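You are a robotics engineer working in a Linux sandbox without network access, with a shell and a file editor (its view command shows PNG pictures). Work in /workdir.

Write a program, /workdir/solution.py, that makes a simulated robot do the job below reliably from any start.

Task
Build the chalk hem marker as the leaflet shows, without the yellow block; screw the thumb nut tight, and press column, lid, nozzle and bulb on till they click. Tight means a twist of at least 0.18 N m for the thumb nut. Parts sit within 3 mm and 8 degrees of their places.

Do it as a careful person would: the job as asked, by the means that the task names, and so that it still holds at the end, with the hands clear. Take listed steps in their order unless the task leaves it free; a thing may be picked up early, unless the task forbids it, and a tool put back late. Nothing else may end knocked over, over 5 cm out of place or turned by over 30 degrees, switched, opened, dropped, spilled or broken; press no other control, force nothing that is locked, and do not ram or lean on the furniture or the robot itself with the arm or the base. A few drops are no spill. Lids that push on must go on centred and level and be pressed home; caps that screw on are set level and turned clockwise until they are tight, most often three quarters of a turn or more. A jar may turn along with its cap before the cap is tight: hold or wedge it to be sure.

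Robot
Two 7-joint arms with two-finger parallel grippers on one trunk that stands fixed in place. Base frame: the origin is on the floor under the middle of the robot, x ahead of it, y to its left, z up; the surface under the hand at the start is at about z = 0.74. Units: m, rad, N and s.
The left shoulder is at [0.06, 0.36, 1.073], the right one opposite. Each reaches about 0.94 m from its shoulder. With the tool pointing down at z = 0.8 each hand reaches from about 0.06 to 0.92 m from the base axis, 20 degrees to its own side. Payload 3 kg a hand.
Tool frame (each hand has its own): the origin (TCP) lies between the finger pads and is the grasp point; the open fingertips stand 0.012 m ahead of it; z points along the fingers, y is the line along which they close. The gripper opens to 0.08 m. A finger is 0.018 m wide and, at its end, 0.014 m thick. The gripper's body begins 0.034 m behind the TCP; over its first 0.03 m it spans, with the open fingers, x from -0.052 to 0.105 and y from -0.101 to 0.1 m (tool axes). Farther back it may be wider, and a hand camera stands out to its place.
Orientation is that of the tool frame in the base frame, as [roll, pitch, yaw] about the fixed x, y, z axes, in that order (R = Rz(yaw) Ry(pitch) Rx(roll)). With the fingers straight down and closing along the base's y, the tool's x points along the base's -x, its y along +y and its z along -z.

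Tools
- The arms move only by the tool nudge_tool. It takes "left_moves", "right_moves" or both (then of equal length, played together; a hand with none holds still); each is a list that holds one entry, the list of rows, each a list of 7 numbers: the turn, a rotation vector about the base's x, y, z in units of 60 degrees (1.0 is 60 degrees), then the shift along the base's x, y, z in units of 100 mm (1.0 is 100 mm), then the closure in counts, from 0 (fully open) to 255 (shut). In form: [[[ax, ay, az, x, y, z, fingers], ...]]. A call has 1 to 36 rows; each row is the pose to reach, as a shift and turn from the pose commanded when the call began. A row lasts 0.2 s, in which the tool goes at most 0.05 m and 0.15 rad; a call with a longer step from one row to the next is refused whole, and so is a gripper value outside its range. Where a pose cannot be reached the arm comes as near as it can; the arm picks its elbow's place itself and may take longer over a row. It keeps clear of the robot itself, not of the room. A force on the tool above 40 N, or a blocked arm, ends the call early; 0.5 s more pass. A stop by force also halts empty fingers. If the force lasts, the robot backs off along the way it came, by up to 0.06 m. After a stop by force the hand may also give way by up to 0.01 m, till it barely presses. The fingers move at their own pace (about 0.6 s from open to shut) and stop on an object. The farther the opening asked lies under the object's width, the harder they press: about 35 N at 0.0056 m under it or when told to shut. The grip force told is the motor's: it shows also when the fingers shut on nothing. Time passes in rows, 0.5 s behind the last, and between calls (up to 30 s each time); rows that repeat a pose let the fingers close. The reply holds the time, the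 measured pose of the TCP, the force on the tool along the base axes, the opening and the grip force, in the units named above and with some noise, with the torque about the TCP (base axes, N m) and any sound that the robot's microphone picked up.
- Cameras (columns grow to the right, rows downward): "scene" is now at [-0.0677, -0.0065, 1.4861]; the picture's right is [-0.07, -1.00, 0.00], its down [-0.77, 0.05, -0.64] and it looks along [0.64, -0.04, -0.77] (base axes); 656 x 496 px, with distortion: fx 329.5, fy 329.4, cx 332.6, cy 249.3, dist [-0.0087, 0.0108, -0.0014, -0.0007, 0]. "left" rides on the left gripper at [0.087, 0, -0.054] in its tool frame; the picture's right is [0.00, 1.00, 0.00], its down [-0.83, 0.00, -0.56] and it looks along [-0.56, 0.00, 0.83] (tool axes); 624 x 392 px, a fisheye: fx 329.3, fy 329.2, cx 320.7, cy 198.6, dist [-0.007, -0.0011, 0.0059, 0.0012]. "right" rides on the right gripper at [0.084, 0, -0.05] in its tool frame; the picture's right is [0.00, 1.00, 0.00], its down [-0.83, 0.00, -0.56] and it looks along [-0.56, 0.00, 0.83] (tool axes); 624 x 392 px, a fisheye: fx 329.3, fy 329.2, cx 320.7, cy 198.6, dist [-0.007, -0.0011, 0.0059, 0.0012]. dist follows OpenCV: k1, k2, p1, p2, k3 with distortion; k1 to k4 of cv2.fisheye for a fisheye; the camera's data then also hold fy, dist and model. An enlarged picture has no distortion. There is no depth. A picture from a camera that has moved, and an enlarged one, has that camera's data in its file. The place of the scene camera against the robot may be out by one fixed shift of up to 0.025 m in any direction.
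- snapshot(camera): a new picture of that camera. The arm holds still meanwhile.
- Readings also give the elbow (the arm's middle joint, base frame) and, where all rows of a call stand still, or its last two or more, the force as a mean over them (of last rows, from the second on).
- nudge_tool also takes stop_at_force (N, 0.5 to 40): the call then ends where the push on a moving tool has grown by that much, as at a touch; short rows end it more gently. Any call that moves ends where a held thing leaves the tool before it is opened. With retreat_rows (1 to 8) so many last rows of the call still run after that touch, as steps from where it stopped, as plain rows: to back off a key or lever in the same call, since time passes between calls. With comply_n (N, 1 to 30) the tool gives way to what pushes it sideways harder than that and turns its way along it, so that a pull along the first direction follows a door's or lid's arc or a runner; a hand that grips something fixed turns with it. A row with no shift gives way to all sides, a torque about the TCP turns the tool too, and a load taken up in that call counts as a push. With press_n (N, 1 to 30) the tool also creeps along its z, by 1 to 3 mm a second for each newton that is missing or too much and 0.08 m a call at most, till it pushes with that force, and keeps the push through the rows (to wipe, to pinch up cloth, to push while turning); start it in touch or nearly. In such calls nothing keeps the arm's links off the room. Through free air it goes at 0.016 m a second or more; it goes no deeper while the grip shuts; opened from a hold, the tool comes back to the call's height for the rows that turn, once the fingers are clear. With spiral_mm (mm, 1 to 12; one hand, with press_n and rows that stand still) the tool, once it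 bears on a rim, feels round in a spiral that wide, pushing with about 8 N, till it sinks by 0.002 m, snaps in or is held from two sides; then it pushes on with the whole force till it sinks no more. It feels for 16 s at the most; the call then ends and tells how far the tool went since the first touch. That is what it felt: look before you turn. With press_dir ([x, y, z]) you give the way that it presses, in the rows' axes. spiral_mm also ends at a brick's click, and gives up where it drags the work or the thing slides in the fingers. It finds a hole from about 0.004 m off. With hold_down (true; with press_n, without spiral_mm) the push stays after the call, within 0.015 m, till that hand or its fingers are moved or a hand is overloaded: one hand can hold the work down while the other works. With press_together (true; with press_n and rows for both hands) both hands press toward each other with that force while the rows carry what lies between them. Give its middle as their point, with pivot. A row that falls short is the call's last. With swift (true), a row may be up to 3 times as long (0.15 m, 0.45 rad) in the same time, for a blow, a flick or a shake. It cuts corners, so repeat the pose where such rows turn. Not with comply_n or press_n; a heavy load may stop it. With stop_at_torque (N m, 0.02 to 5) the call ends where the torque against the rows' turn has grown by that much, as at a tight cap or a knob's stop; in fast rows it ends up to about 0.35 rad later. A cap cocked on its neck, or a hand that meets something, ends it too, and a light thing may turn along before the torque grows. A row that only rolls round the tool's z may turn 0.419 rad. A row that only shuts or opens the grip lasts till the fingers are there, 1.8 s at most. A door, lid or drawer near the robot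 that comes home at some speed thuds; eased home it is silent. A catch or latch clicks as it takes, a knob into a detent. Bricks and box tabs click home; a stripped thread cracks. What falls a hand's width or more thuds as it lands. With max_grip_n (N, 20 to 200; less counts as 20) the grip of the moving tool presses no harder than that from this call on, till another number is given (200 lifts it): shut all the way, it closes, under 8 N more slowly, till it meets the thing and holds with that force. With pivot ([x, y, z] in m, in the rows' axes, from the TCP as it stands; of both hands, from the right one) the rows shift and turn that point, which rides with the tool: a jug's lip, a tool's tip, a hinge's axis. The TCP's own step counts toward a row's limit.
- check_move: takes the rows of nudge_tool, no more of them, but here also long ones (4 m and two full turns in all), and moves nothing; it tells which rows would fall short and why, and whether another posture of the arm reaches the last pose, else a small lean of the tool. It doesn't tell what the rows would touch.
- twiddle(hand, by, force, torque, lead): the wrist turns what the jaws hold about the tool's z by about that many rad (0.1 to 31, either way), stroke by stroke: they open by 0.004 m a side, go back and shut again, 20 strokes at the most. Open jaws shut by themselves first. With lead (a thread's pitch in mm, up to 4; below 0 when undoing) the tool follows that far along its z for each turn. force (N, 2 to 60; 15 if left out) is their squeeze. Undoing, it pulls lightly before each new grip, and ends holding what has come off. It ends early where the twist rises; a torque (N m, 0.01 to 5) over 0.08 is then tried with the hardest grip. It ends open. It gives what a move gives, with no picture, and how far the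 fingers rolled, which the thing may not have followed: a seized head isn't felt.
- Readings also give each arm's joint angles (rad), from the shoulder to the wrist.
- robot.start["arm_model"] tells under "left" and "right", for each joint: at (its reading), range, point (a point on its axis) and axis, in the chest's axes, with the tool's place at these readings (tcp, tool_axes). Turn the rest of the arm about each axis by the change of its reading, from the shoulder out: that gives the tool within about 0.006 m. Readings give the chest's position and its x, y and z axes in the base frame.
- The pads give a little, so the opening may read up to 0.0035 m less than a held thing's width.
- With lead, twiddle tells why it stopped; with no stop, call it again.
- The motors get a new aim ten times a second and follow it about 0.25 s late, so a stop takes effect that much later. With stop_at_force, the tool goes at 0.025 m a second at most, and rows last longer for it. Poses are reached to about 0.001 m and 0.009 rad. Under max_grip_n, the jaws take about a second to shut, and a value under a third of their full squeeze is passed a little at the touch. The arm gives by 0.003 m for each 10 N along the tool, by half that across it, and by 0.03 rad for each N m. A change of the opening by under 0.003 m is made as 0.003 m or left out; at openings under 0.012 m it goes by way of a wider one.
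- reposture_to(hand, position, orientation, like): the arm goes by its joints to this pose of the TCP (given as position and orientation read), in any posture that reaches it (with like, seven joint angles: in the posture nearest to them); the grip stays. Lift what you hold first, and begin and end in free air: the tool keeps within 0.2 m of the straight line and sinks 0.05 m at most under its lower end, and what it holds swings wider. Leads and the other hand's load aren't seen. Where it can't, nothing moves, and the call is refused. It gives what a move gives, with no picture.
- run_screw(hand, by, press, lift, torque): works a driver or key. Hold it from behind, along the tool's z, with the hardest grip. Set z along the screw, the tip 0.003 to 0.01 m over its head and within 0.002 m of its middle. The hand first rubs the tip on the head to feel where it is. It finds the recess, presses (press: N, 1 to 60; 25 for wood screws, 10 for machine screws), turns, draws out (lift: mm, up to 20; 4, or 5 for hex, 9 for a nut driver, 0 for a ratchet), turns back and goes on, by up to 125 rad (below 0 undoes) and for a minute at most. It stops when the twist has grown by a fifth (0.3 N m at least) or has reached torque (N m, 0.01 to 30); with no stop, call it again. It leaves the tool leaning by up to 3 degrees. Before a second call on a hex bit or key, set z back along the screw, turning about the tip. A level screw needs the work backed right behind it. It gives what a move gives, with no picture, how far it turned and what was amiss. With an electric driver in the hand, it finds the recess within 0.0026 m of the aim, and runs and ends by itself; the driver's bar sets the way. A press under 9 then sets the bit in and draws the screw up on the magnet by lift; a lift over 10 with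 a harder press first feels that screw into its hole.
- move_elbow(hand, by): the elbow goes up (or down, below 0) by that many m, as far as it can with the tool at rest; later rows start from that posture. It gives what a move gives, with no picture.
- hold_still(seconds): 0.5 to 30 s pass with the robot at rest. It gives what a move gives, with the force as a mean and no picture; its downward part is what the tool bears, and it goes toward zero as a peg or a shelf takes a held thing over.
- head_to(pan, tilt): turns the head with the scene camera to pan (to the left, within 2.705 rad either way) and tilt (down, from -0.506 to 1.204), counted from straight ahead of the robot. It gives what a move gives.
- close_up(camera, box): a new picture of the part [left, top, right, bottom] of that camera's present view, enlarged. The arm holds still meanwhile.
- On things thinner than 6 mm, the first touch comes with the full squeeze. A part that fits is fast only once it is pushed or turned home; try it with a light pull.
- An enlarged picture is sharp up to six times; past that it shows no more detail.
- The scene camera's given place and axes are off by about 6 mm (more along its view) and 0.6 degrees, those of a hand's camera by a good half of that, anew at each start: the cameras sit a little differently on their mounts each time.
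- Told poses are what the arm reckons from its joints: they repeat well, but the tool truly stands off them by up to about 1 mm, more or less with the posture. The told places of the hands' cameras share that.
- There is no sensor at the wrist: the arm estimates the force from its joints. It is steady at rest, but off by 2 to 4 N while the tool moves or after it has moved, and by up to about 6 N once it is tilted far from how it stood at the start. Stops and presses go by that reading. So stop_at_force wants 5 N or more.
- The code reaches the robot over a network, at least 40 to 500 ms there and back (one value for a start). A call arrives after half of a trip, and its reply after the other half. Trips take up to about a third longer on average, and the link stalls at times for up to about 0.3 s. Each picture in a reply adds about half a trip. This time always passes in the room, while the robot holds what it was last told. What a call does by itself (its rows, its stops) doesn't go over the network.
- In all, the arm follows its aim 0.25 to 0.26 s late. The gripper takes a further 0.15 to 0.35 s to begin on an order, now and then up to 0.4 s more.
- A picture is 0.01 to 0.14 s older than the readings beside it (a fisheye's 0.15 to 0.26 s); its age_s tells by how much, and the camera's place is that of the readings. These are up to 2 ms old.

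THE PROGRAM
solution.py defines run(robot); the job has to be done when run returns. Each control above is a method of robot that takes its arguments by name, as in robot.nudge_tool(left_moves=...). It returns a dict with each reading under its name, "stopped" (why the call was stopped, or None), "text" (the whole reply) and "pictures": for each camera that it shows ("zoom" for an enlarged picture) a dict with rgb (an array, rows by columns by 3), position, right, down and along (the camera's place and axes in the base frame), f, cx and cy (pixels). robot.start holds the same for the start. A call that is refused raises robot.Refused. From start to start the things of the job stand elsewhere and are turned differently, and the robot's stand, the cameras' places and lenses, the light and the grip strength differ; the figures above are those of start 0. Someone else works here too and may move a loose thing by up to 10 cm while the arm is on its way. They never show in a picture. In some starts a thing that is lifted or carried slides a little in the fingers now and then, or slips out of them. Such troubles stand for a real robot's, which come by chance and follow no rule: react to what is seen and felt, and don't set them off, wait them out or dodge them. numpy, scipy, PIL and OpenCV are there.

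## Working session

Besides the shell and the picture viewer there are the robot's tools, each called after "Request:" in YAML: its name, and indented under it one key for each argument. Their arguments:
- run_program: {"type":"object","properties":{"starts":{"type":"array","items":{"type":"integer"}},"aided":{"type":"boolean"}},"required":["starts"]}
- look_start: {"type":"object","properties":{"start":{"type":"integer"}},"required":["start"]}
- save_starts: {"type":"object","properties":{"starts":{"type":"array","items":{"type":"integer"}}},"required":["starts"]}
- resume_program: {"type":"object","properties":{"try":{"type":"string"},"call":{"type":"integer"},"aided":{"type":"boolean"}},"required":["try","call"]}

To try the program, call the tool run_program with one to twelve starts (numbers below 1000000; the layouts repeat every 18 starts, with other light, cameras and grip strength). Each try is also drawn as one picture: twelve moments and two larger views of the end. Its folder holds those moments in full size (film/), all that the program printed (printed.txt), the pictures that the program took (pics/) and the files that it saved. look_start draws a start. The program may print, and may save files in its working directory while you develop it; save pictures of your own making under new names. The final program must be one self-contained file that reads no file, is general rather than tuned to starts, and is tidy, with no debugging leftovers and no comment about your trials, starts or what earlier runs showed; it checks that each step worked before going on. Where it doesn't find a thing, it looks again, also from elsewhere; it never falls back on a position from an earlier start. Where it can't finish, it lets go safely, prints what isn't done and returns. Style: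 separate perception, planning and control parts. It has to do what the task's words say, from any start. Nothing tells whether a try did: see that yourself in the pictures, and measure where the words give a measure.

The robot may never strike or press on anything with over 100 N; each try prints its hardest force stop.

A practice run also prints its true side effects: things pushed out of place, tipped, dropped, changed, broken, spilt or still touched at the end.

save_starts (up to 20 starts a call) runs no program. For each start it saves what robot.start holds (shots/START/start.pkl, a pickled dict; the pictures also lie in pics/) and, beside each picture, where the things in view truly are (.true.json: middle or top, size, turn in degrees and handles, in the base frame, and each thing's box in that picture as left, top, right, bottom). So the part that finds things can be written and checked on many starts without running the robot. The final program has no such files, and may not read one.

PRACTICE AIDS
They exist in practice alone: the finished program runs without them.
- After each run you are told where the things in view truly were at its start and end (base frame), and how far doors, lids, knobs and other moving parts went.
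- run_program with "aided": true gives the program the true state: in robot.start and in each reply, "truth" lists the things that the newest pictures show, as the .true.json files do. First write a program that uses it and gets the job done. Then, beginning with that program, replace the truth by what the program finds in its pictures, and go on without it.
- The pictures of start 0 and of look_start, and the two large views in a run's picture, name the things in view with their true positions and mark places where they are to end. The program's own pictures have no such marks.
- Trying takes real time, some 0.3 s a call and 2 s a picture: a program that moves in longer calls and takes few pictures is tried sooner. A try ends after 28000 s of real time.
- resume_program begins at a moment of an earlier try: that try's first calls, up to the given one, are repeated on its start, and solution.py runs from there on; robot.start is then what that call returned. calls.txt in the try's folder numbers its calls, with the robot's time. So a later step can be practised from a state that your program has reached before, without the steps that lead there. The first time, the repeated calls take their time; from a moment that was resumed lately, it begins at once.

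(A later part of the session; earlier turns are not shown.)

```bash
cd /workdir && cat src/60_grasp.py src/28_steps.py
```

```text
# =============================================================================
# Planning: grips and transfers
# =============================================================================


BACK_OFF = 0.055                            # a part is looked at from this far behind its grasp
HOVER = 0.016                               # and held this far over its guide while that is looked at
RELEASE = 7 * MM                            # the fingers open by this much to let go
GOOD_ENOUGH, STOP_OVER = 3.0, 1.0           # costs: of a transfer that needs no better, and of setting a part down
CROSSING = 0.24                             # how far a hand goes over to the other hand's side


@dataclass
class Grip:
    tool: np.ndarray        # the tool's pose in the part's frame
    width: float
    cost: float


@dataclass
class Transfer:
    """One pick and one put: the tool's pose at the part, and the part's pose where it is let go."""
    hand: str
    grip: Grip
    pick: np.ndarray
    opening: float
    goal: np.ndarray
    final: bool
    cost: float


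LEANS = sorted({sign * lean for lean in (0, 12, 22, 33, 45, 56, 68, 80, 90, 112, 135, 158) for sign in (1, -1)} | {180})


@functools.lru_cache(None)
def grips_of(name):
    """The ways to hold a part: pinches, leans about the closing axis, and places of the pads."""
    step, shape, grips = STEP_OF[name], SHAPES[name], []
    for pinch, side, lean in itertools.product(step.pinches, (0, 180) if step.symmetry == 1 else (0,), LEANS):
        middle, half = (pinch.high + pinch.low) / 2, (pinch.high - pinch.low) / 2
        faces = frame(middle * MM * Z, turn((side + pinch.spin) * DEG * Z) @ turn(pinch.tip * DEG * X))
        patch = np.array([(x, 0, z) for x in np.linspace(-1, 1, 9) * pinch.breadth for z in np.arange(0.25 - half, half, 0.5)])
        rotation = turn(lean * DEG * Y) @ DOWN
        backs = (0, 3, 6, 9) if lean and pinch.breadth else (0, 3, 6) if lean else (0,)
        for depth, back in itertools.product(np.arange(-4, min(2 * half + 4, 20), 2 if half < 12 else 3), backs):
            tool = frame((half - depth) * MM * Z - (PAD_MIDDLE + back * MM) * rotation[:, 2], rotation)
            on_pad = np.abs(carry(inverse(tool), patch * MM) - PAD_MIDDLE * Z).max(1) < PAD_HALF - 0.5 * MM
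            contact = on_pad.mean() * 2 * half * max(pinch.breadth * MM / PAD_HALF, 1)
            points = carry(inverse(faces @ tool), shape.points)
            if (contact < 4.5 or box_distances(finger_boxes((pinch.width + 3) * MM), points).min() == 0
                    or box_distances(HAND_BODY, points).min() < 4 * MM):
                continue
            cost = 1.2 * ramp(contact, 12, 4) ** 2 + 0.006 * abs(lean) + 0.03 * back + 0.01 * depth + 1.0 * bool(pinch.tip)
            grips.append(Grip(faces @ tool, pinch.width * MM, cost))
    return grips


def posture_costs(model, tools, world, widths):
    """A first, cheap rating of many tool poses for one arm; infinite where they are out of the question."""
    slant = np.arccos(np.clip(-tools[:, 2, 2], -1, 1))
    side = np.sign(model.shoulder[1])
    costs = np.where((slant < 92 * DEG) & (side * tools[:, 1, 3] > -CROSSING), 0.8 * slant ** 2, np.inf)
    index = np.flatnonzero(np.isfinite(costs))
    if not len(index):
        return costs
    tips = np.repeat(box_corners(finger_boxes(0)[:2]).reshape(1, -1, 3), len(index), 0)
    tips[:, :, 1] += np.repeat([1, -1], 8) * widths[index, None] / 2
    body = np.r_[box_corners(HAND_BODY).reshape(-1, 3), carry(CAMERA_PLACE, box_corners(CAMERA_BOX)[0])]
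    for corners, margin in ((tips, 1.2 * MM), (body[None], 5 * MM)):
        corners = corners @ tools[index, :3, :3].transpose(0, 2, 1) + tools[index, None, :3, 3]
        costs[index[world.in_the_open(corners).min(1) < margin]] = np.inf
    index = np.flatnonzero(np.isfinite(costs))
    _, first, group = np.unique(model.cells(tools[index]), axis=0, return_index=True, return_inverse=True)
    if len(first):
        comfort = model.solve(tools[index[first]])[1][group.ravel()]
        costs[index] += np.where(comfort < 0, np.inf, 1.0 * ramp(comfort, 0.35, 0) ** 2)
    return costs + 1.0 * ramp(side * tools[:, 1, 3], -0.05, -CROSSING) + 1.5 * model.distrust(tools)


class End:
    """One end of a transfer: for each arm and grip, the best of the alike poses of the part there."""

    def __init__(self, models, world, name, parts, check):
        """parts[g] holds the part's poses to choose from for grip g; check rates a tool pose in full."""
        self.models, self.check, self.grips = models, check, grips_of(name)
        self.parts = parts
        self.tools = parts @ np.array([grip.tool for grip in self.grips])[:, None]
        widths = np.repeat([grip.width for grip in self.grips], parts.shape[1])
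        self.bounds = {hand: posture_costs(model, self.tools.reshape(-1, 4, 4), world, widths).reshape(parts.shape[:2])
                       for hand, model in models.items()}

    def best(self, hand, g, limit):
        """(cost, tool, part, opening) of the best choice that costs less than the limit, or None."""
        found = None
        for k in np.argsort(self.bounds[hand][g]):
            bound = self.bounds[hand][g, k]
            if not bound < limit:
                break
            cost, opening = self.check(self.models[hand], self.tools[g, k], self.grips[g])
            if bound + cost < limit:
                limit, found = bound + cost, (bound + cost, self.tools[g, k], self.parts[g, k], opening)
        return found


def way_cost(model, obstacles, tools, opening, finger_margin=1.2 * MM):
    """The cost of how near the hand comes to things at these poses; infinite if too near or out of reach."""
    fingers = body = 0.04
    for tool in tools:
        fingers, body = np.minimum((fingers, body), obstacles.room(tool, opening)[:2])
        if fingers < finger_margin or body < 1.5 * MM:
            return np.inf
    joints, comfort = map(np.array, zip(model.posture(tools[0]), model.posture(tools[-1])))
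    limb = obstacles.limb_room(model, joints)
    if comfort.min() < 0 or limb < 15 * MM:
        return np.inf
    return 0.5 * ramp(fingers, 4 * MM, 1 * MM) + 0.7 * ramp(body, 20 * MM, 2 * MM) ** 2 + ramp(limb, 45 * MM, 15 * MM)


def backed(tool, distance):
    return shifted(tool, -distance * tool[:3, 2])


def pick_cost(obstacles, model, tool, grip):
    """The cost of going in to a grasp, and the widest opening for which there is room."""
    for penalty, spare in ((0, 16 * MM), (0.25, 10 * MM), (0.8, 6 * MM)):
        cost = way_cost(model, obstacles, [backed(tool, d) for d in (0, 0.015, 0.035, BACK_OFF)], grip.width + spare)
        if np.isfinite(cost):
            return cost + penalty, grip.width + spare
    return np.inf, None


def pick_end(models, world, name, pose):
    check = functools.partial(pick_cost, Obstacles(world, [name]))
    parts = np.concatenate([way @ spins(STEP_OF[name].symmetry) for way in ways_up(name, pose) if way[2, 2] > -0.7 or way is pose])
    return End(models, world, name, np.repeat(parts[None], len(grips_of(name)), 0), check)


def seat_end(models, world, name):
    step, obstacles = STEP_OF[name], Obstacles(world, [name])
    seat = seat_of(step, world)
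    up, mouth = seat[:3, 2], carry(seat, step.entry * MM * Z)
    screens = world.bodies([name, step.on])

    def check(model, tool, grip):
        lifts = np.linspace(0, (step.entry - step.drop) * MM + HOVER, 4)
        cost = way_cost(model, obstacles, [shifted(tool, lift * up) for lift in lifts], grip.width + RELEASE, 0.8 * MM)
        if np.isfinite(cost):
            eye = carry(shifted(tool, lifts[-1] * up), CAMERA_PLACE[:3, 3])
            cost += 1.0 * hidden(eye, mouth[None], screens)[0]
        return cost, grip.width + RELEASE

    parts = shifted(seat, step.drop * MM * up) @ spins(step.symmetry)
    return End(models, world, name, np.repeat(parts[None], len(grips_of(name)), 0), check)


def table_end(models, world, name, rests, leeway):
    """Setting a part down at one of the resting poses, or up to leeway off them about the closing axis."""
    shape, obstacles = SHAPES[name], Obstacles(world, [name])
    offs = sorted({0, leeway, -leeway}, key=abs)

    @functools.lru_cache(None)
    def choices(axis):
        poses = [turned(rest, turn(off * rest[:3, :3] @ axis), carry(rest, shape.middle)) for off in offs for rest in rests]
        return [world.rested(shape, pose) for pose in poses]

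    def check(model, tool, grip):
        opening = min(grip.width + 2 * RELEASE, OPEN)
        return way_cost(model, obstacles, [tool, backed(tool, 0.025), backed(tool, BACK_OFF)], opening), opening

    parts = np.array([choices(tuple(grip.tool[:3, 1].round(3))) for grip in grips_of(name)])
    end = End(models, world, name, parts, check)
    end.bounds = {hand: bounds + 0.8 * np.repeat(offs, len(rests)).astype(bool) for hand, bounds in end.bounds.items()}
    return end


def least_cost(pick, put):
    """What a transfer between two ends costs at the least."""
    own = np.array([grip.cost for grip in pick.grips])
    return min((own + pick.bounds[hand].min(1) + put.bounds[hand].min(1)).min() for hand in pick.bounds)


def join(pick, put, final, favoured=None, limit=8.0):
    """The cheapest transfer between two ends that costs less than the limit, or None."""
    options = [(grip.cost + 0.15 * (hand != favoured) + pick.bounds[hand][g].min() + put.bounds[hand][g].min(), hand, g)
               for hand in pick.bounds for g, grip in enumerate(pick.grips)]
    best = None
    for bound, hand, g in sorted(options):
        if not bound < limit - 0.1:
            break
        own = pick.grips[g].cost + 0.15 * (hand != favoured)
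        there = put.best(hand, g, limit - own - pick.bounds[hand][g].min())
        here = there and pick.best(hand, g, limit - own - there[0])
        if here:
            limit = own + here[0] + there[0]
            best = Transfer(hand, pick.grips[g], here[1], here[3], there[2], final, limit)
    return best


def free_spots(world, name, count=4):
    """Places on the board with room for a hand all round, the best first."""
    grid = np.array([(x, y, 0) for x in np.arange(-0.12, 0.121, 0.02) for y in np.arange(-0.34, 0.341, 0.02)])
    spots = carry(world.board, grid)
    points = np.concatenate([carry(pose, shape.points[::5]) for shape, pose in world.bodies([name])])
    height = points[:, 2] - world.board[2, 3]
    room = np.minimum(cKDTree(points[:, :2]).query(spots[:, :2])[0] - SHAPES[name].radius,
                      cKDTree(points[height > 0.045, :2]).query(spots[:, :2])[0] - 0.08 if height.max() > 0.045 else 1)
    worth = np.minimum(room, 0.07) - 0.1 * np.abs(spots[:, 0] - 0.5) - 0.1 * np.maximum(np.abs(spots[:, 1]) - 0.17, 0)
    worth -= 0.03 * np.linalg.norm(spots - world.middle(name), axis=1)
    chosen = []
    for k in np.argsort(-worth):
        if room[k] > 0.012 and all(np.linalg.norm(spots[k] - other) > 0.09 for other in chosen):
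            chosen.append(spots[k])
    return chosen[:count]


def adapted(transfer, model, world, name):
    """The same transfer for the part's corrected pose, or None if it no longer suits."""
    was = transfer.pick @ inverse(transfer.grip.tool)
    pose = alike(name, world.poses[name], was)
    if angle_between(pose[:3, 2], was[:3, 2]) > 15 * DEG:
        return None
    obstacles = Obstacles(world, [name])
    for rise in (0, 1 * MM, 2 * MM):
        pick = shifted(pose @ transfer.grip.tool, rise * Z)
        cost, opening = pick_cost(obstacles, model, pick, transfer.grip)
        if np.isfinite(cost):
            return replace(transfer, pick=pick, opening=opening, grip=replace(transfer.grip, tool=inverse(pose) @ pick))
    return None


def rests_at(world, name, spot, rotation, count=12):
    """Poses in which a part rests at a spot, in so many steps of yaw."""
    shape = SHAPES[name]
    rest = world.rested(shape, frame(spot - rotation @ shape.middle, rotation))
    return [turned(rest, spin[:3, :3], spot) for spin in spins(count)]


def plan_transfer(models, world, name, favoured=None):
    """The next transfer of a part: to its seat, else to stand it up on the board, else to lay it down afresh."""
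    step, pose = STEP_OF[name], world.poses[name]
    pick, seat = pick_end(models, world, name, pose), seat_end(models, world, name)
    best = join(pick, seat, True, favoured)
    if best and best.cost < GOOD_ENOUGH:
        return best
    least, spots, stands = best.cost if best else np.inf, free_spots(world, name), []
    for spot in spots if name != "bulb" else []:
        stands.append(table_end(models, world, name, rests_at(world, name, spot, np.eye(3)), step.righting * DEG))
        first = join(pick, stands[-1], False, favoured)
        if first:
            upright = world.rested(SHAPES[name], level(first.goal))
            second = join(pick_end(models, world, name, upright), seat, True, first.hand)
            if second and first.cost + second.cost + STOP_OVER < least:
                best, least = first, first.cost + second.cost + STOP_OVER
        if least < 2 * GOOD_ENOUGH and best is first:
            break
    if best and least < 3 * GOOD_ENOUGH:
        return best
    lying = max(attitudes(name), key=lambda rotation: rotation[2] @ pose[2, :3])
    onward = [seat] + stands[:1]
    for spot in spots:
        rests = rests_at(world, name, spot, lying, 8)
        picks = [pick_end(models, world, name, rest) for rest in rests]
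        for k in np.argsort([min(least_cost(again, end) for end in onward) for again in picks]):
            second = next(filter(None, (join(picks[k], end, True, limit=5.0) for end in onward)), None)
            first = second and join(pick, table_end(models, world, name, list(rests[k] @ spins(step.symmetry)), 15 * DEG),
                                    False, favoured)
            if first:
                return first
    return best


ROUND = 24      # the symmetry that stands for a round thing


@dataclass
class Pinch:
    """Two faces by which the pads may take a part (lengths in mm)."""
    width: float
    low: float              # the stretch of the part's height that they cover
    high: float
    breadth: float = 0      # half their breadth; 0 on a round part
    spin: float = 0         # the pads close along the part's y, turned so many degrees about its z
    tip: float = 0          # and tipped by so many toward its z


@dataclass
class Step:
    """One step of the leaflet (lengths in mm)."""
    name: str
    on: str                 # the part that takes it
    place: tuple            # its origin in that part's frame
    entry: float            # how far over its place it first meets what guides it
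    symmetry: int           # how many turns about its axis leave it alike
    pinches: list
    drop: float = 0         # how far it may slide down its guide once it is let go
    fixing: str = "rests"   # or "clicks", or "screws"
    righting: float = 20    # let go with this lean (degrees), it settles on its foot

    @property
    def reach(self):
        """How far over its place (m) the part may be when it has gone in as far as it goes freely."""
        return {"rests": self.drop + 2.5, "clicks": 5, "screws": 8.5}[self.fixing] * MM


def square(width, low, high):
    return [Pinch(width, low, high, width / 2, spin) for spin in (0, 90)]


STEPS = [
    Step("column", "base", (*BASE_PEG, 14), 14, 4, square(14, 70, 107)[:1], fixing="clicks", righting=0),
    Step("blue block", "column", (0, 0, 18), 107, 4, square(26, 0, 28)[:1], drop=48),
    Step("red block", "column", (0, 0, 46), 79, 4, square(26, 0, 14)[:1], drop=34),
    Step("carriage", "column", (0, 0, 60), 65, 1, square(28, 12, 30), drop=4, righting=10),
    Step("sleeve", "column", (0, 0, 90), 35, 4, square(24, 0, 22)[:1]),
    Step("nut", "column", (0, 0, 112), 13, ROUND, [Pinch(29.5, 0, 11)], fixing="screws", righting=30),
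    Step("jar", "carriage", (*CUP, 5), 10, ROUND, [Pinch(32, 12, 34)], righting=10),
    Step("sieve", "jar", (0, 0, 26), 16, ROUND, [Pinch(19.6, 1, 13)], drop=13, righting=30),
    Step("lid", "jar", (0, 0, 34), 8, ROUND, [Pinch(34.4, 0, 14)], fixing="clicks", righting=30),
    Step("nozzle", "carriage", (*NOZZLE_PEG, 5), 10, 1,
         square(18, 16, 49) + [Pinch(49, 15.5, 33.5, 9, spin, 90) for spin in (0, 90)], fixing="clicks", righting=5),
    Step("pipe", "carriage", (-44, -16, 46), 8, 2, [Pinch(12, 10, 18, 10, 90), Pinch(54, 10, 18, 4)], righting=0),
    Step("bulb", "carriage", (*BULB_PEG, 5), 10, ROUND,
         [Pinch(38, 30, 41), Pinch(39.5, 31, 40, tip=25), Pinch(39.5, 31, 40, tip=-25), Pinch(56, 24, 32, 4, tip=90)],
         fixing="clicks", righting=0),
]
STEP_OF = {step.name: step for step in STEPS}
SYMMETRY = {"base": 1, "yellow block": 4, **{step.name: step.symmetry for step in STEPS}}
GIVE = {"bulb": 16 * MM}        # how far a soft part yields in a grip
TWO_WAY_UP = ("blue block", "red block", "yellow block", "sleeve", "nut")
MAIN_COLOUR = {name: COLOURS[np.bincount(SHAPES[name].point_colours)[1:].argmax() + 1] for name in SYMMETRY}
MAIN_COLOUR["jar"] = "blue"


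def spins(symmetry):
    """The poses about z that leave a part of this symmetry alike."""
    return np.array([frame(rotation=turn(2 * np.pi * k / symmetry * Z)) for k in range(symmetry)])


def nearest_spin(pose, symmetry, like):
    """The same part, with its frame spun to agree best with another frame."""
    local = pose[:3, :3].T @ like[:3, :3]
    angle = np.arctan2(local[1, 0] - local[0, 1], local[0, 0] + local[1, 1])
    if symmetry != ROUND:
        angle = np.round(angle * symmetry / (2 * np.pi)) * 2 * np.pi / symmetry
    return pose @ frame(rotation=turn(angle * Z))


def seat_of(step, world):
    """Where a step's part belongs, going by the parts that take it."""
    seat = world.poses[step.on] @ frame(np.array(step.place) * MM)
    if step.name == "pipe":
        ends = [carry(world.poses[name], (0, 0, SHAPES[name].corners[:, 2].max())) for name in ("lid", "nozzle")]
        middle = np.mean(ends, 0)
        rotation = swing(seat[:3, 1], unit(ends[0] - ends[1])) @ seat[:3, :3]
        return frame(middle - step.entry * MM * rotation[:, 2], rotation)
    return seat


def guide_spots(step, world):
    """For each part that takes a step's part, points round the top of its peg or mouth."""
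    seat = seat_of(step, world)
    top = carry(seat, step.entry * MM * Z)
    spots = {}
    for name in ("lid", "nozzle") if step.name == "pipe" else (step.on,):
        points = carry(world.poses[name], SHAPES[name].corners)
        points = points[np.abs(points[:, 2] - top[2]) < 2.5 * MM]
        spots[name] = points[np.linalg.norm(points - top, axis=1) < (0.04 if step.name == "pipe" else 0.021)]
    return spots


def ways_up(name, pose):
    """A part's pose, and that pose turned over if the part is alike both ways up."""
    return [pose] + [pose @ turned(np.eye(4), turn(np.pi * X), SHAPES[name].middle)] * (name in TWO_WAY_UP)


def alike(name, pose, like):
    """The pose of the same lying part that is nearest to another, going by the part's symmetry."""
    return nearest_spin(max(ways_up(name, pose), key=lambda way: way[:3, 2] @ like[:3, 2]), SYMMETRY[name], like)


def apart(name, first, second):
    """How far any point of a part is from itself at another pose."""
    corners = SHAPES[name].corners
    return np.linalg.norm(carry(alike(name, first, second), corners) - carry(second, corners), axis=1).max()


def midway(name, first, second):
    second, middle = alike(name, second, first), SHAPES[name].middle
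    rotation = turn(turn_vector(second[:3, :3] @ first[:3, :3].T) / 2) @ first[:3, :3]
    return frame((carry(first, middle) + carry(second, middle)) / 2 - rotation @ middle, rotation)
```

```bash
cd /workdir && cat src/20_mesh.py src/25_parts.py src/27_world.py
```

```text
# =============================================================================
# Geometry: shapes
# =============================================================================

COLOURS = ("any", "red", "blue", "brass", "green", "black", "cream", "white", "wood", "grey")


def disc(radius, sides=32):
    angles = np.arange(sides) * 2 * np.pi / sides
    return radius * np.c_[np.cos(angles), np.sin(angles)]


def oblong(half_x, half_y=None, corner=0.0):
    half_y = half_x if half_y is None else half_y
    signs = np.array([[1, 1], [-1, 1], [-1, -1], [1, -1]])
    if not corner:
        return signs * [half_x, half_y]
    arcs = disc(corner, 20)
    return np.array([sign * [half_x - corner, half_y - corner] + arcs[(5 * k + j) % 20]
                     for k, sign in enumerate(signs) for j in range(6)])


def loft(sections, colour, at=(0, 0), fillet=0.0, hollow=False):
    """A solid through (outline, height) sections, given from below, outside first.

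    A hollow solid closes back onto its first section, any other gets two caps.
    colour is one name, or one for each band between sections.
    """
    rings = [np.c_[np.asarray(outline, float) + at, np.full(len(outline), z)]
             for outline, z in sections]
    colours = [colour] * (len(rings) - 1) if isinstance(colour, str) else list(colour)
    if hollow:
        rings, colours = rings + rings[:1], colours + colours[:1]
    else:
        caps = [np.tile(ring.mean(0), (len(ring), 1)) for ring in (rings[0], rings[-1])]
        rings, colours = caps[:1] + rings + caps[1:], colours[:1] + colours + colours[-1:]
    return np.array(rings) * MM, [COLOURS.index(c) for c in colours], fillet * MM


def lathe(profile, colour, outline=disc, **options):
    """A loft whose sections are one outline at the (size, height) pairs of a profile."""
    return loft([(outline(size), z) for size, z in profile], colour, **options)


def prism(outline, bottom, top, colour, **options):
    return loft([(outline, bottom), (outline, top)], colour, **options)


class Shape:
    """A union of lofts, as triangles, as edges that a camera can see, and as surface points."""

    def __init__(self, *solids, spacing=2.5 * MM):
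        triangles, colours, edges = [], [], []
        for rings, band_colours, fillet in solids:
            a, b = rings[:-1], np.roll(rings[:-1], -1, 1)
            d, c = rings[1:], np.roll(rings[1:], -1, 1)
            normal = unit(np.cross(c - a, d - b))
            colour = np.repeat(np.array(band_colours)[:, None], rings.shape[1], 1)
            for corners in ((a, b, c), (a, c, d)):
                triangles.append(np.stack(corners, 2).reshape(-1, 3, 3))
                colours.append(colour.ravel())
            for end, axis in ((b, 0), (d, 1)):
                pair = normal, np.roll(normal, 1, axis)
                tints = colour, np.roll(colour, 1, axis)
                convex = np.sum(((a + b + c + d) / 4 - a) * pair[1], -1) < 1e-9
                edges.append(np.dstack([a, end, *pair, *tints, convex, fillet * convex]).reshape(-1, 16))
        triangles, colours, edges = map(np.concatenate, (triangles, colours, edges))
        area = np.cross(triangles[:, 1] - triangles[:, 0], triangles[:, 2] - triangles[:, 0]) / 2
        real = np.linalg.norm(area, axis=1) > 1e-12
        self.triangles, self.normals = triangles[real], unit(area[real])
        self._keep_edges(edges)
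        self._spread_points(np.linalg.norm(area[real], axis=1), colours[real], spacing)
        self.corners = np.unique(self.triangles.reshape(-1, 3).round(7), axis=0)
        self.probes = np.r_[self.corners, self.points[::len(self.points) // 300 + 1]]
        self.middle = (self.corners.min(0) + self.corners.max(0)) / 2
        self.radius = np.linalg.norm(self.corners - self.middle, axis=1).max()

    def squashed(self, direction, share, about):
        """A copy that is pressed to a share of its size along a direction, toward a point."""
        squeeze = np.eye(3) + (share - 1) * np.outer(direction, direction)
        other = copy.copy(self)
        for name in ("triangles", "edge_ends", "points"):
            setattr(other, name, (getattr(self, name) - about) @ squeeze + about)
        for name in ("normals", "edge_normals", "point_normals"):
            setattr(other, name, unit(getattr(self, name) @ np.linalg.inv(squeeze)))
        return other

    def _keep_edges(self, edges):
        bend = np.sum(edges[:, 6:9] * edges[:, 9:12], 1)
        painted = edges[:, 12] != edges[:, 13]
        long = np.linalg.norm(edges[:, :3] - edges[:, 3:6], axis=1) > 1e-6
        keep = long & (painted | (bend < 0.9999))
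        edges = edges[keep]
        self.edge_ends = edges[:, :6].reshape(-1, 2, 3)
        self.edge_normals = edges[:, 6:12].reshape(-1, 2, 3)
        self.edge_colours = edges[:, 12:14].astype(int)
        self.edge_convex = edges[:, 14] > 0
        self.edge_fillet = edges[:, 15]
        self.edge_crease = (painted | (bend < np.cos(35 * DEG)))[keep]

    def _spread_points(self, areas, colours, spacing):
        count = int(areas.sum() / spacing ** 2) + 1
        steps = np.arange(count)
        face = np.searchsorted(np.cumsum(areas), (steps + 0.5) / count * areas.sum())
        share = (steps[:, None] * [0.7548776662, 0.5698402910] + 0.5) % 1
        share = np.where(share.sum(1, keepdims=True) > 1, 1 - share, share)
        a, b, c = self.triangles[face].transpose(1, 0, 2)
        self.points = a + share[:, :1] * (b - a) + share[:, 1:] * (c - a)
        self.point_normals, self.point_colours = self.normals[face], colours[face]


def resampled(polygon, pieces):
    """The polygon with each side cut into so many pieces, to loft it to a round outline."""
    ends = np.roll(polygon, -1, 0)
    return np.array([a + (b - a) * k / pieces for a, b in zip(polygon, ends) for k in range(pieces)])


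def square_tube(half, height, colour, fillet=0.65):
    return lathe([(half, 0), (half, height), (7.5, height), (7.5, 0)], colour, oblong, fillet=fillet, hollow=True)


def square_peg(half, chamfer, bottom, top, at):
    return lathe([(half, bottom), (half, top - chamfer), (half - chamfer, top)], "any", oblong, at=at)


def rounded_bar(half_x, half_y, bottom, top, radius, colour):
    steps = [(radius * (1 - np.sin(a * DEG)), radius * (1 - np.cos(a * DEG))) for a in (10, 35, 62, 90)]
    levels = [(inset, bottom + rise) for inset, rise in steps] + [(inset, top - rise) for inset, rise in steps[::-1]]
    return loft([(oblong(half_x - inset, half_y - inset, radius - inset), z) for inset, z in levels], colour)


# Each shape has its origin in the middle of its underside and stands as it does in the marker.
BASE_TOP = 13.1
BASE_PEG, CUP, NOZZLE_PEG, BULB_PEG = (48, 12), (-44, 4), (-44, -36), (-92, 4)
PLATE = [(-14, 19.9), (-29, 26.9), (-100.6, 20.6), (-105.5, 15.8), (-105.5, -12.2), (-56, -47.9), (-30.3, -47.9),
         (-14, -13.7)]
FAN = [(4.9, -9), (-4.9, -9), (-11.9, -33), (-11.9, -35.9), (11.9, -35.9), (11.9, -33)]
BULB = [(8.95, 0), (8.95, 12), (7.95, 12.01), (9.55, 14), (12.5, 18), (15.7, 23), (17.8, 28), (18.9, 33),
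        (19, 38), (18.15, 43), (16.5, 47), (13.5, 51), (9.3, 54), (3, 55.9)]
NOZZLE = [(resampled(oblong(half), 6), z) for half, z in ((4.4, 10), (4.4, 0), (9, 0), (9, 49))] \
    + [(np.roll(disc(radius, 24), -3, 0), z) for radius, z in ((4.15, 49), (3.45, 48.3), (3.45, 40))]
SHAPES = {
    "base": Shape(prism(oblong(79.8, 54.85, 14.1), 2.7, BASE_TOP, "green", fillet=0.6),
                  prism(oblong(65, 40), 0, 2.7, "any"),
                  square_peg(7, 1.55, BASE_TOP, 28, BASE_PEG), spacing=4 * MM),
    "column": Shape(prism(oblong(14.1), 0, 18, "any", fillet=0.7),
                    lathe([(7, 18), (7, 108), (5, 110)], "cream", oblong),
                    lathe([(3, 110), (3, 123.5), (2, 125)], "any")),
    "blue block": Shape(square_tube(13, 28, "blue")),
    "red block": Shape(square_tube(13, 14.1, "red")),
    "yellow block": Shape(square_tube(13, 20, "brass")),
    "carriage": Shape(square_tube(13.95, 30, "green", fillet=0.8),
                      prism(PLATE, 0, 5, "green", fillet=1),
                      lathe([(19.5, 5), (19.5, 15.1), (16.7, 15.1), (16.7, 5)], "green", at=CUP, hollow=True, fillet=0.5),
                      square_peg(4, 1.2, 5, 15, NOZZLE_PEG),
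                      lathe([(3.95, 5), (3.95, 12.4), (2.8, 15)], "brass", at=BULB_PEG)),
    "sleeve": Shape(square_tube(11.9, 22.1, "black")),
    "nut": Shape(loft([(resampled(disc(15.1, 12), 3), 0), (resampled(disc(15.1, 12), 3), 11.05),
                       (disc(3.3, 36), 11.05), (disc(3.3, 36), 0)], "brass", hollow=True)),
    "jar": Shape(lathe([(14.7, 0), (16, 1.6), (16, 13), (16, 27), (16, 34), (13.5, 34), (13.5, 41), (12.7, 42),
                        (10.75, 42), (10.75, 26)], ["white"] * 2 + ["blue"] + ["white"] * 5 + ["any"])),
    "sieve": Shape(lathe([(8.85, 0), (9.8, 0.95), (9.8, 13), (8.75, 13), (8.75, 10.5)], "brass")),
    "lid": Shape(lathe([(17.2, 0), (17.2, 14), (16.2, 15), (4.15, 15), (3.45, 14.3), (3.45, 8), (14, 8), (14, 0)],
                       "black", hollow=True)),
    "nozzle": Shape(loft(NOZZLE, "cream"), prism(FAN, 0, 6.1, "cream", fillet=0.9)),
    "pipe": Shape(rounded_bar(6, 27, 8, 20, 2.5, "brass"),
                  *[lathe([(1.8, 0), (2.75, 1.9), (2.75, 8)], "brass", at=(0, y)) for y in (-20, 20)]),
    "bulb": Shape(lathe(BULB, ["black"] * 2 + ["red"] * 11)),
}

FINGER = Shape(prism([(9, 0), (9, 14), (-9, 14), (-9, 0)], -6.5, 10, "black"),
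               loft([([(10.5, 14), (10.5, 26), (-10.5, 26), (-10.5, 14)], -34),
                     ([(10.3, 16), (10.3, 26), (-10.3, 26), (-10.3, 16)], -22),
                     ([(9, 8), (9, 16), (-9, 16), (-9, 8)], -6.5)], "any"))
OPEN_PADS = Shape(*[loft([(side * (oblong(8.8, thick / 2) + (0, 40.05 + thick / 2)), z)
                          for thick, z in ((8.53, -5.2), (9.77, 9.8))], "black") for side in (1, -1)])
PAD_MIDDLE, PAD_HALF = 3 * MM, 8.8 * MM     # the middle of a pad lies this far ahead of the TCP
PALM = Shape(prism(oblong(21, 102), -100, -33, "any"), spacing=20 * MM)


def finger_poses(gap):
    return [frame(side * gap / 2 * Y, np.diag([side, side, 1.0])) for side in (1, -1)]


def hand_bodies(tool, gap):
    """The parts of a hand that its own camera sees."""
    return [(FINGER, tool @ pose) for pose in finger_poses(gap)] + [(PALM, tool)]


# The work board: origin in the middle of its top, x across it (away from the robot), y along it.
BOARD_HALF = np.array([0.16, 0.40])
BOARD_THICKNESS = 0.009
BOARD_TOP = 0.749
BOARD = Shape(prism(oblong(*BOARD_HALF / MM), -0.2, 0, "grey"), spacing=50 * MM)
BOARD_RIM = np.c_[resampled(oblong(*BOARD_HALF), 200), np.zeros(800)]
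SHAPES["rests"] = Shape(prism(oblong(32, 14), 0, 12, "wood", at=(90, -270)),
                        lathe([(3.5, 0), (3.5, 9)], "wood", at=(92, -160)))

# The leaflet leans back on its stand: origin on the table under its lower edge, x away from the robot.
LEAFLET_SHEET = frame(rotation=turn(30 * DEG * Y))
LEAFLET_COLUMNS = np.linspace(-201.5, 201.5, 6) * MM      # the lines between its panels, on the sheet
LEAFLET_ROWS = np.linspace(12, 274, 4) * MM
SHAPES["leaflet"] = Shape(loft([(oblong(96, 210) + (96, 0), 0), (oblong(3, 210) + (156, 0), 265)], "any"),
                          spacing=7 * MM)


TABLE_END, TABLE_BACK = 0.715, 0.53     # how far from the board's middle walls and furniture may begin
DECKS = {"base": ((0, 0, BASE_TOP), (80, 55)), "carriage": ((-58, -8, 5), (47, 34))}


class World:
    """What is known of the table: the board's pose, and the poses of the things that were found."""

    def __init__(self, board):
        self.board = board
        self.poses = {"rests": board}
        self.built = ["base"]       # the parts that are together
        self.doubtful = set()       # the loose parts that need a closer look before they are taken

    def bodies(self, without=()):
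        return [(SHAPES[name], pose) for name, pose in self.poses.items() if name not in without]

    def screens(self, without=()):
        """All that can hide something from a camera."""
        return self.bodies(without) + [(BOARD, shifted(self.board, -MM * Z))]

    def middle(self, name):
        return carry(self.poses[name], SHAPES[name].middle)

    def off_board(self, points):
        """How far points lie outside the board's outline (below 0: inside)."""
        return (np.abs(carry(inverse(self.board), points)[..., :2]) - BOARD_HALF).max(-1)

    def floor(self, points):
        """Height of the board, or of the table beside it, under points."""
        return self.board[2, 3] - BOARD_THICKNESS * (self.off_board(points) > 0)

    def in_the_open(self, points):
        """Distance of points from the ground under them, and from the room round the table."""
        local = carry(inverse(self.board), points)
        return np.minimum(points[..., 2] - self.floor(points),
                          np.minimum(TABLE_END - np.abs(local[..., 1]), TABLE_BACK - local[..., 0]))

    def decks(self):
        """The plates of the marker on which a part may come to lie: the middle of each top, and its half sizes."""
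        return [(self.poses[name] @ frame(np.array(middle) * MM), np.array(half) * MM)
                for name, (middle, half) in DECKS.items() if name in self.built and name in self.poses]

    def over_ground(self, points):
        """Distance of points from the table, the board and the decks (below 0: inside)."""
        distance = points[..., 2] - (self.board[2, 3] - BOARD_THICKNESS)
        for top, half in [(self.board, BOARD_HALF)] + self.decks():
            local = carry(inverse(top), points)
            beside, above = (np.abs(local[..., :2]) - half).max(-1), np.maximum(local[..., 2], -12 * MM - local[..., 2])
            outside = np.hypot(np.maximum(beside, 0), np.maximum(above, 0))
            distance = np.minimum(distance, outside + np.minimum(np.maximum(beside, above), 0))
        return distance

    def rested(self, shape, pose):
        """The pose raised or lowered till the shape just touches the board or the table."""
        points = carry(pose, shape.probes)
        return shifted(pose, (self.floor(points) - points[:, 2]).max() * Z)

    def without(self, names):
        """A copy that knows nothing of these things."""
        world = World(self.board)
        world.poses = {name: pose for name, pose in self.poses.items() if name not in names}
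        world.built = [name for name in self.built if name not in names]
        return world

    def move(self, motion):
        self.board = motion @ self.board
        self.poses = {name: motion @ pose for name, pose in self.poses.items()}

    def correct(self, name, pose):
        """Takes a built part's new place and heading; the others follow it along the board."""
        old = self.poses[name]
        spin = turn(turn_vector(pose[:3, :3] @ old[:3, :3].T)[2] * Z)
        motion = turned(frame((pose - old)[:3, 3] * (1, 1, 0)), spin, pose[:3, 3])
        self.poses.update({other: motion @ self.poses[other] for other in self.built})
```

```bash
cd /workdir && cat src/30_fit.py
```

```text
# =============================================================================
# Perception: pictures and edge fitting
# =============================================================================

def colour_likeness(rgb):
    """How much white-balanced pixels (board grey = 1) look like each of COLOURS, from 0 to 1."""
    hsv = cv2.cvtColor(np.ascontiguousarray(rgb, np.float32), cv2.COLOR_RGB2HSV)
    hue, sat, value = hsv[..., 0], hsv[..., 1], hsv[..., 2]

    def near(middle, width):
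        return ramp(np.abs((hue - middle + 180) % 360 - 180), width + 8, width)

    lit = ramp(value, 0.08, 0.18)
    return np.stack([
        np.ones_like(hue),
        near(3, 12) * ramp(sat, 0.35, 0.5) * lit,
        near(215, 18) * ramp(sat, 0.18, 0.32) * lit,
        near(42, 9) * ramp(sat, 0.45, 0.6) * lit,
        near(150, 28) * ramp(sat, 0.1, 0.18) * lit,
        ramp(value, 0.7, 0.45) * np.maximum(ramp(sat, 0.45, 0.3), 1 - lit),
        near(38, 18) * ramp(sat, 0.05, 0.1) * ramp(sat, 0.45, 0.35) * ramp(value, 0.3, 0.5),
        ramp(sat, 0.25, 0.15) * ramp(value, 0.45, 0.8),
        near(32, 6) * ramp(sat, 0.25, 0.35) * lit,
        ramp(sat, 0.14, 0.07) * ramp(value, 1.35, 1.15) * ramp(value, 0.4, 0.55)], -1)


class View:
    """An enlarged picture with its camera's pose, and the hand that it was taken from."""

    def __init__(self, picture, tool, mount, grey=(128, 128, 128), hand_bodies=()):
        self.f = picture["f"]
        self.centre = np.array([picture["cx"], picture["cy"]])
        self.image = cv2.GaussianBlur(picture["rgb"].astype(np.float32), (0, 0), 0.9)
        self.size = np.array(self.image.shape[1::-1])
        self.tool, self.mount = tool, mount
        self.grey = np.asarray(grey, np.float32)
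        self.hand_bodies = list(hand_bodies)

    @property
    def camera(self):
        return self.tool @ self.mount

    def project(self, points):
        local = carry(inverse(self.camera), points)
        return self.f * local[..., :2] / np.maximum(local[..., 2:], 1e-3) + self.centre

    def rays(self, pixels):
        flat = (np.asarray(pixels, float) - self.centre) / self.f
        return np.concatenate([flat, np.ones_like(flat[..., :1])], -1) @ self.camera[:3, :3].T

    def at_height(self, pixels, z):
        rays, eye = self.rays(pixels), self.camera[:3, 3]
        return eye + rays * (z - eye[2]) / np.minimum(rays[..., 2:], -1e-3)

    def inside(self, pixels, border=3):
        return np.all((pixels >= border) & (pixels < self.size - border), -1)

    def pixel_size(self, point):
        return max(carry(inverse(self.camera), point)[2], 1e-3) / self.f

    def sample(self, pixels):
        pixels = pixels.astype(np.float32)
        return cv2.remap(self.image, pixels[..., 0], pixels[..., 1], cv2.INTER_LINEAR,
                         borderMode=cv2.BORDER_REPLICATE)


def hidden(eye, points, bodies):
    """Which points the (shape, pose) bodies hide from the eye."""
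    result = np.zeros(len(points), bool)
    for shape, pose in bodies:
        back = inverse(pose)
        origin = carry(back, eye)
        rays = (points - eye) @ pose[:3, :3]
        centre = shape.middle - origin
        along = np.clip(rays @ centre / np.sum(rays * rays, 1), 0, 1)
        near = np.linalg.norm(rays * along[:, None] - centre, axis=1) < shape.radius
        near = np.flatnonzero(near & ~result)
        if not len(near):
            continue
        corners = shape.triangles - origin
        depth = np.sum(corners[:, 0] * shape.normals, 1)
        front = depth < 0
        corners, rays = corners[front], rays[near].astype(np.float32)
        hit = rays @ shape.normals[front].T.astype(np.float32) < depth[front]
        for k in range(3):
            hit &= rays @ np.cross(corners[:, k], corners[:, k - 1]).T.astype(np.float32) >= 0
        result[near] = hit.any(1)
    return result


def edge_points(shape, index, share, eye):
    """Where a shape's edges show from an eye in its frame, allowing for their fillets."""
    start, end = shape.edge_ends[index].transpose(1, 0, 2)
    sharp = start + share[:, None] * (end - start)
    first, second = shape.edge_normals[index].transpose(1, 0, 2)
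    outward, tangent = unit(first + second), unit(end - start)
    across = unit(np.cross(tangent, eye - sharp))
    across *= np.where(np.sum(across * outward, 1) < 0, -1, 1)[:, None]
    rim = np.sum(first * (eye - sharp), 1) * np.sum(second * (eye - sharp), 1) < 0
    fillet = shape.edge_fillet[index, None]
    axis = sharp - outward * fillet / np.maximum(np.sum(outward * first, 1), 0.3)[:, None]
    return axis + fillet * np.where(rim[:, None], across, outward), sharp + 0.15 * MM * outward, across, rim


@dataclass
class Outline:
    """Points on the visible edges of a shape in one view."""
    index: np.ndarray       # which edge of the shape
    share: np.ndarray       # how far along that edge
    points: np.ndarray      # in the shape's frame
    pixels: np.ndarray
    normals: np.ndarray     # in the picture; outward on a rim
    rim: np.ndarray         # the surface turns away here
    colours: np.ndarray     # of the faces that meet here
    length: float           # of all that shows, in pixels


def outline(shape, pose, view, others=(), count=260):
    """Samples the edges that a shape shows in a view, where neither it nor others hide them."""
    eye = carry(inverse(pose), view.camera[:3, 3])
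    facing = np.einsum("efk,ek->ef", shape.edge_normals, eye - shape.edge_ends[:, 0]) > 0
    shows = np.where(facing.all(1), shape.edge_crease, facing.any(1) & shape.edge_convex)
    ends = view.project(carry(pose, shape.edge_ends))
    lengths = np.minimum(np.linalg.norm(ends[:, 1] - ends[:, 0], axis=1), 2000) * shows
    total = np.cumsum(lengths)
    in_picture = np.mean([view.inside(ends[:, 0] + share * (ends[:, 1] - ends[:, 0])) for share in (0.2, 0.5, 0.8)], 0)
    count = int(np.clip(total[-1] / 2.5, 2, 1.6 * count / max(in_picture @ lengths / max(total[-1], 1), 0.15)))
    marks = (np.arange(count) + 0.5) / count * total[-1]
    index = np.minimum(np.searchsorted(total, marks), len(total) - 1)
    share = 1 - (total[index] - marks) / np.maximum(lengths[index], 1e-9)
    points, lifted, across, rim = edge_points(shape, index, share, eye)
    pixels = view.project(carry(pose, points))
    tangents = unit(ends[index, 1] - ends[index, 0])
    normals = np.c_[tangents[:, 1], -tangents[:, 0]]
    out = view.project(carry(pose, points + 0.1 * MM * across)) - pixels
    normals *= np.where(np.sum(normals * out, 1) < 0, -1, 1)[:, None]
    keep = np.flatnonzero(view.inside(pixels))
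    lifted = carry(pose, lifted + 0.3 * MM * unit(eye - lifted))[keep]
    keep = keep[~hidden(view.camera[:3, 3], lifted, [(shape, pose), *others, *view.hand_bodies])]
    return Outline(index[keep], share[keep], points[keep], pixels[keep], normals[keep], rim[keep],
                   shape.edge_colours[index[keep]], total[-1] * len(keep) / count)


def edge_candidates(view, line, reach, keep=4):
    """The picture's best edges within reach pixels across each outline point: offsets and weights."""
    step = max(1.0, reach / 14)
    offsets = np.arange(-int(reach / step) - 3, int(reach / step) + 4) * step
    along = np.c_[-line.normals[:, 1], line.normals[:, 0]]
    across = line.pixels[:, None] + offsets[:, None] * line.normals[:, None]
    profile = np.mean([view.sample(across + k * along[:, None]) for k in (-3, -1.5, 0, 1.5, 3)], 0)
    slope = np.zeros(profile.shape[:2], np.float32)
    slope[:, 1:-1] = np.linalg.norm(profile[:, 2:] - profile[:, :-2], axis=2) / 2
    before, here, after = slope[:, 2:-4], slope[:, 3:-3], slope[:, 4:-2]
    peak = (here >= before) & (here > after) & view.inside(across[:, 3:-3], 1)
    fine = 0.5 * (before - after) / np.minimum(before - 2 * here + after, -1e-6)
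    likeness = np.take_along_axis(colour_likeness(profile / view.grey), line.colours[:, None], 2).max(2)
    inner, outer = likeness[:, :-6], likeness[:, 6:]
    match = np.where(line.rim[:, None], inner * (1 - 0.3 * outer), 0.7 * np.maximum(inner, outer))
    strength = np.maximum(here - 1.0, 0)
    weights = peak * strength / (strength + 3.0) * (0.15 + 0.85 * match)
    best = np.argsort(-weights, 1)[:, :keep]
    places = offsets[3:-3] + np.clip(fine, -1, 1) * step
    return np.take_along_axis(places, best, 1), np.take_along_axis(weights, best, 1)


class Matches:
    """The picture edges near one shape's outline in one view, as terms of a least-squares fit."""

    def __init__(self, shape, pose, view, others, reach):
        self.view, self.reach = view, reach
        self.line = outline(shape, pose, view, others)
        self.count = len(self.line.points)
        if self.count:
            self.offsets, self.weights = edge_candidates(view, self.line, reach)

    def residuals(self, pose, sigma):
        """Distances in pixels to the likeliest edges, their weights, and the gradient of each distance."""
        line, camera = self.line, self.view.camera
        points = carry(pose, line.points)
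        local = carry(inverse(camera), points)
        moved = np.sum((self.view.project(points) - line.pixels) * line.normals, 1)
        errors = self.offsets - moved[:, None]
        weights = self.weights / (1 + (errors / sigma) ** 2) ** 2
        rows, best = np.arange(self.count), weights.argmax(1)
        slant = np.sum(line.normals * local[:, :2], 1) / local[:, 2]
        gradient = (np.c_[line.normals, -slant] * self.view.f / local[:, 2:]) @ camera[:3, :3].T
        return errors[rows, best], weights[rows, best], points, gradient

    def support(self, pose, tolerance):
        """For each outline point, how well a picture edge bears it out (0 to 1)."""
        _, weights, _, _ = self.residuals(pose, 2 * tolerance)
        return ramp(weights, 0.03, 0.3)


@dataclass
class Fit:
    pose: np.ndarray
    support: float = 0.0    # share of the outline that the pictures bear out
    count: int = 0
    spread: np.ndarray = None   # covariance of shift and turn


def fit_pose(shape, pose, views, slack, others=(), reach=3 * MM, prior=None, axes=None, pivot=None):
    """Moves a shape till its edges lie on those of the pictures.

    slack holds the expected errors of the prior pose: three shifts of the pivot
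    and three turns, along the given axes. reach is how far edges are sought.
    """
    prior = pose if prior is None else prior
    pivot = shape.middle if pivot is None else pivot
    scale = np.kron(np.eye(2), np.eye(3) if axes is None else axes.T) / np.asarray(slack)[:, None]
    stiffness = scale.T @ scale
    sizes = [view.pixel_size(carry(pose, pivot)) for view in views]
    floor = 3.0 * min(sizes)
    reaches = [reach]
    while reaches[-1] > floor:
        reaches.append(max(reaches[-1] * 0.45, floor))
    normal = stiffness
    for span in reaches + [floor]:
        sets = [Matches(shape, pose, view, others, max(span / size, 3.0)) for view, size in zip(views, sizes)]
        sets = [m for m in sets if m.count >= 8]
        for narrowing in (0.8, 0.6, 0.45, 0.35):
            middle = carry(pose, pivot)
            drift = np.r_[middle - carry(prior, pivot), turn_vector(pose[:3, :3] @ prior[:3, :3].T)]
            normal, pull = stiffness.copy(), -stiffness @ drift
            for matches in sets:
                sigma = max(matches.reach * narrowing, 1.2)
                errors, weights, points, gradient = matches.residuals(pose, sigma)
                rows = np.c_[gradient, np.cross(points - middle, gradient)]
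                weighted = rows.T * weights / (1.5 * sigma) ** 2
                normal += weighted @ rows
                pull += weighted @ errors
            step = np.linalg.solve(normal, pull)
            pose = shifted(turned(pose, turn(step[3:]), middle), step[:3])
    if not sets:
        return Fit(pose, spread=np.linalg.inv(normal))
    support = np.concatenate([m.support(pose, max(1.0, 0.15 * MM / m.view.pixel_size(middle))) for m in sets])
    return Fit(pose, float(support.mean()), len(support), np.linalg.inv(normal))
```

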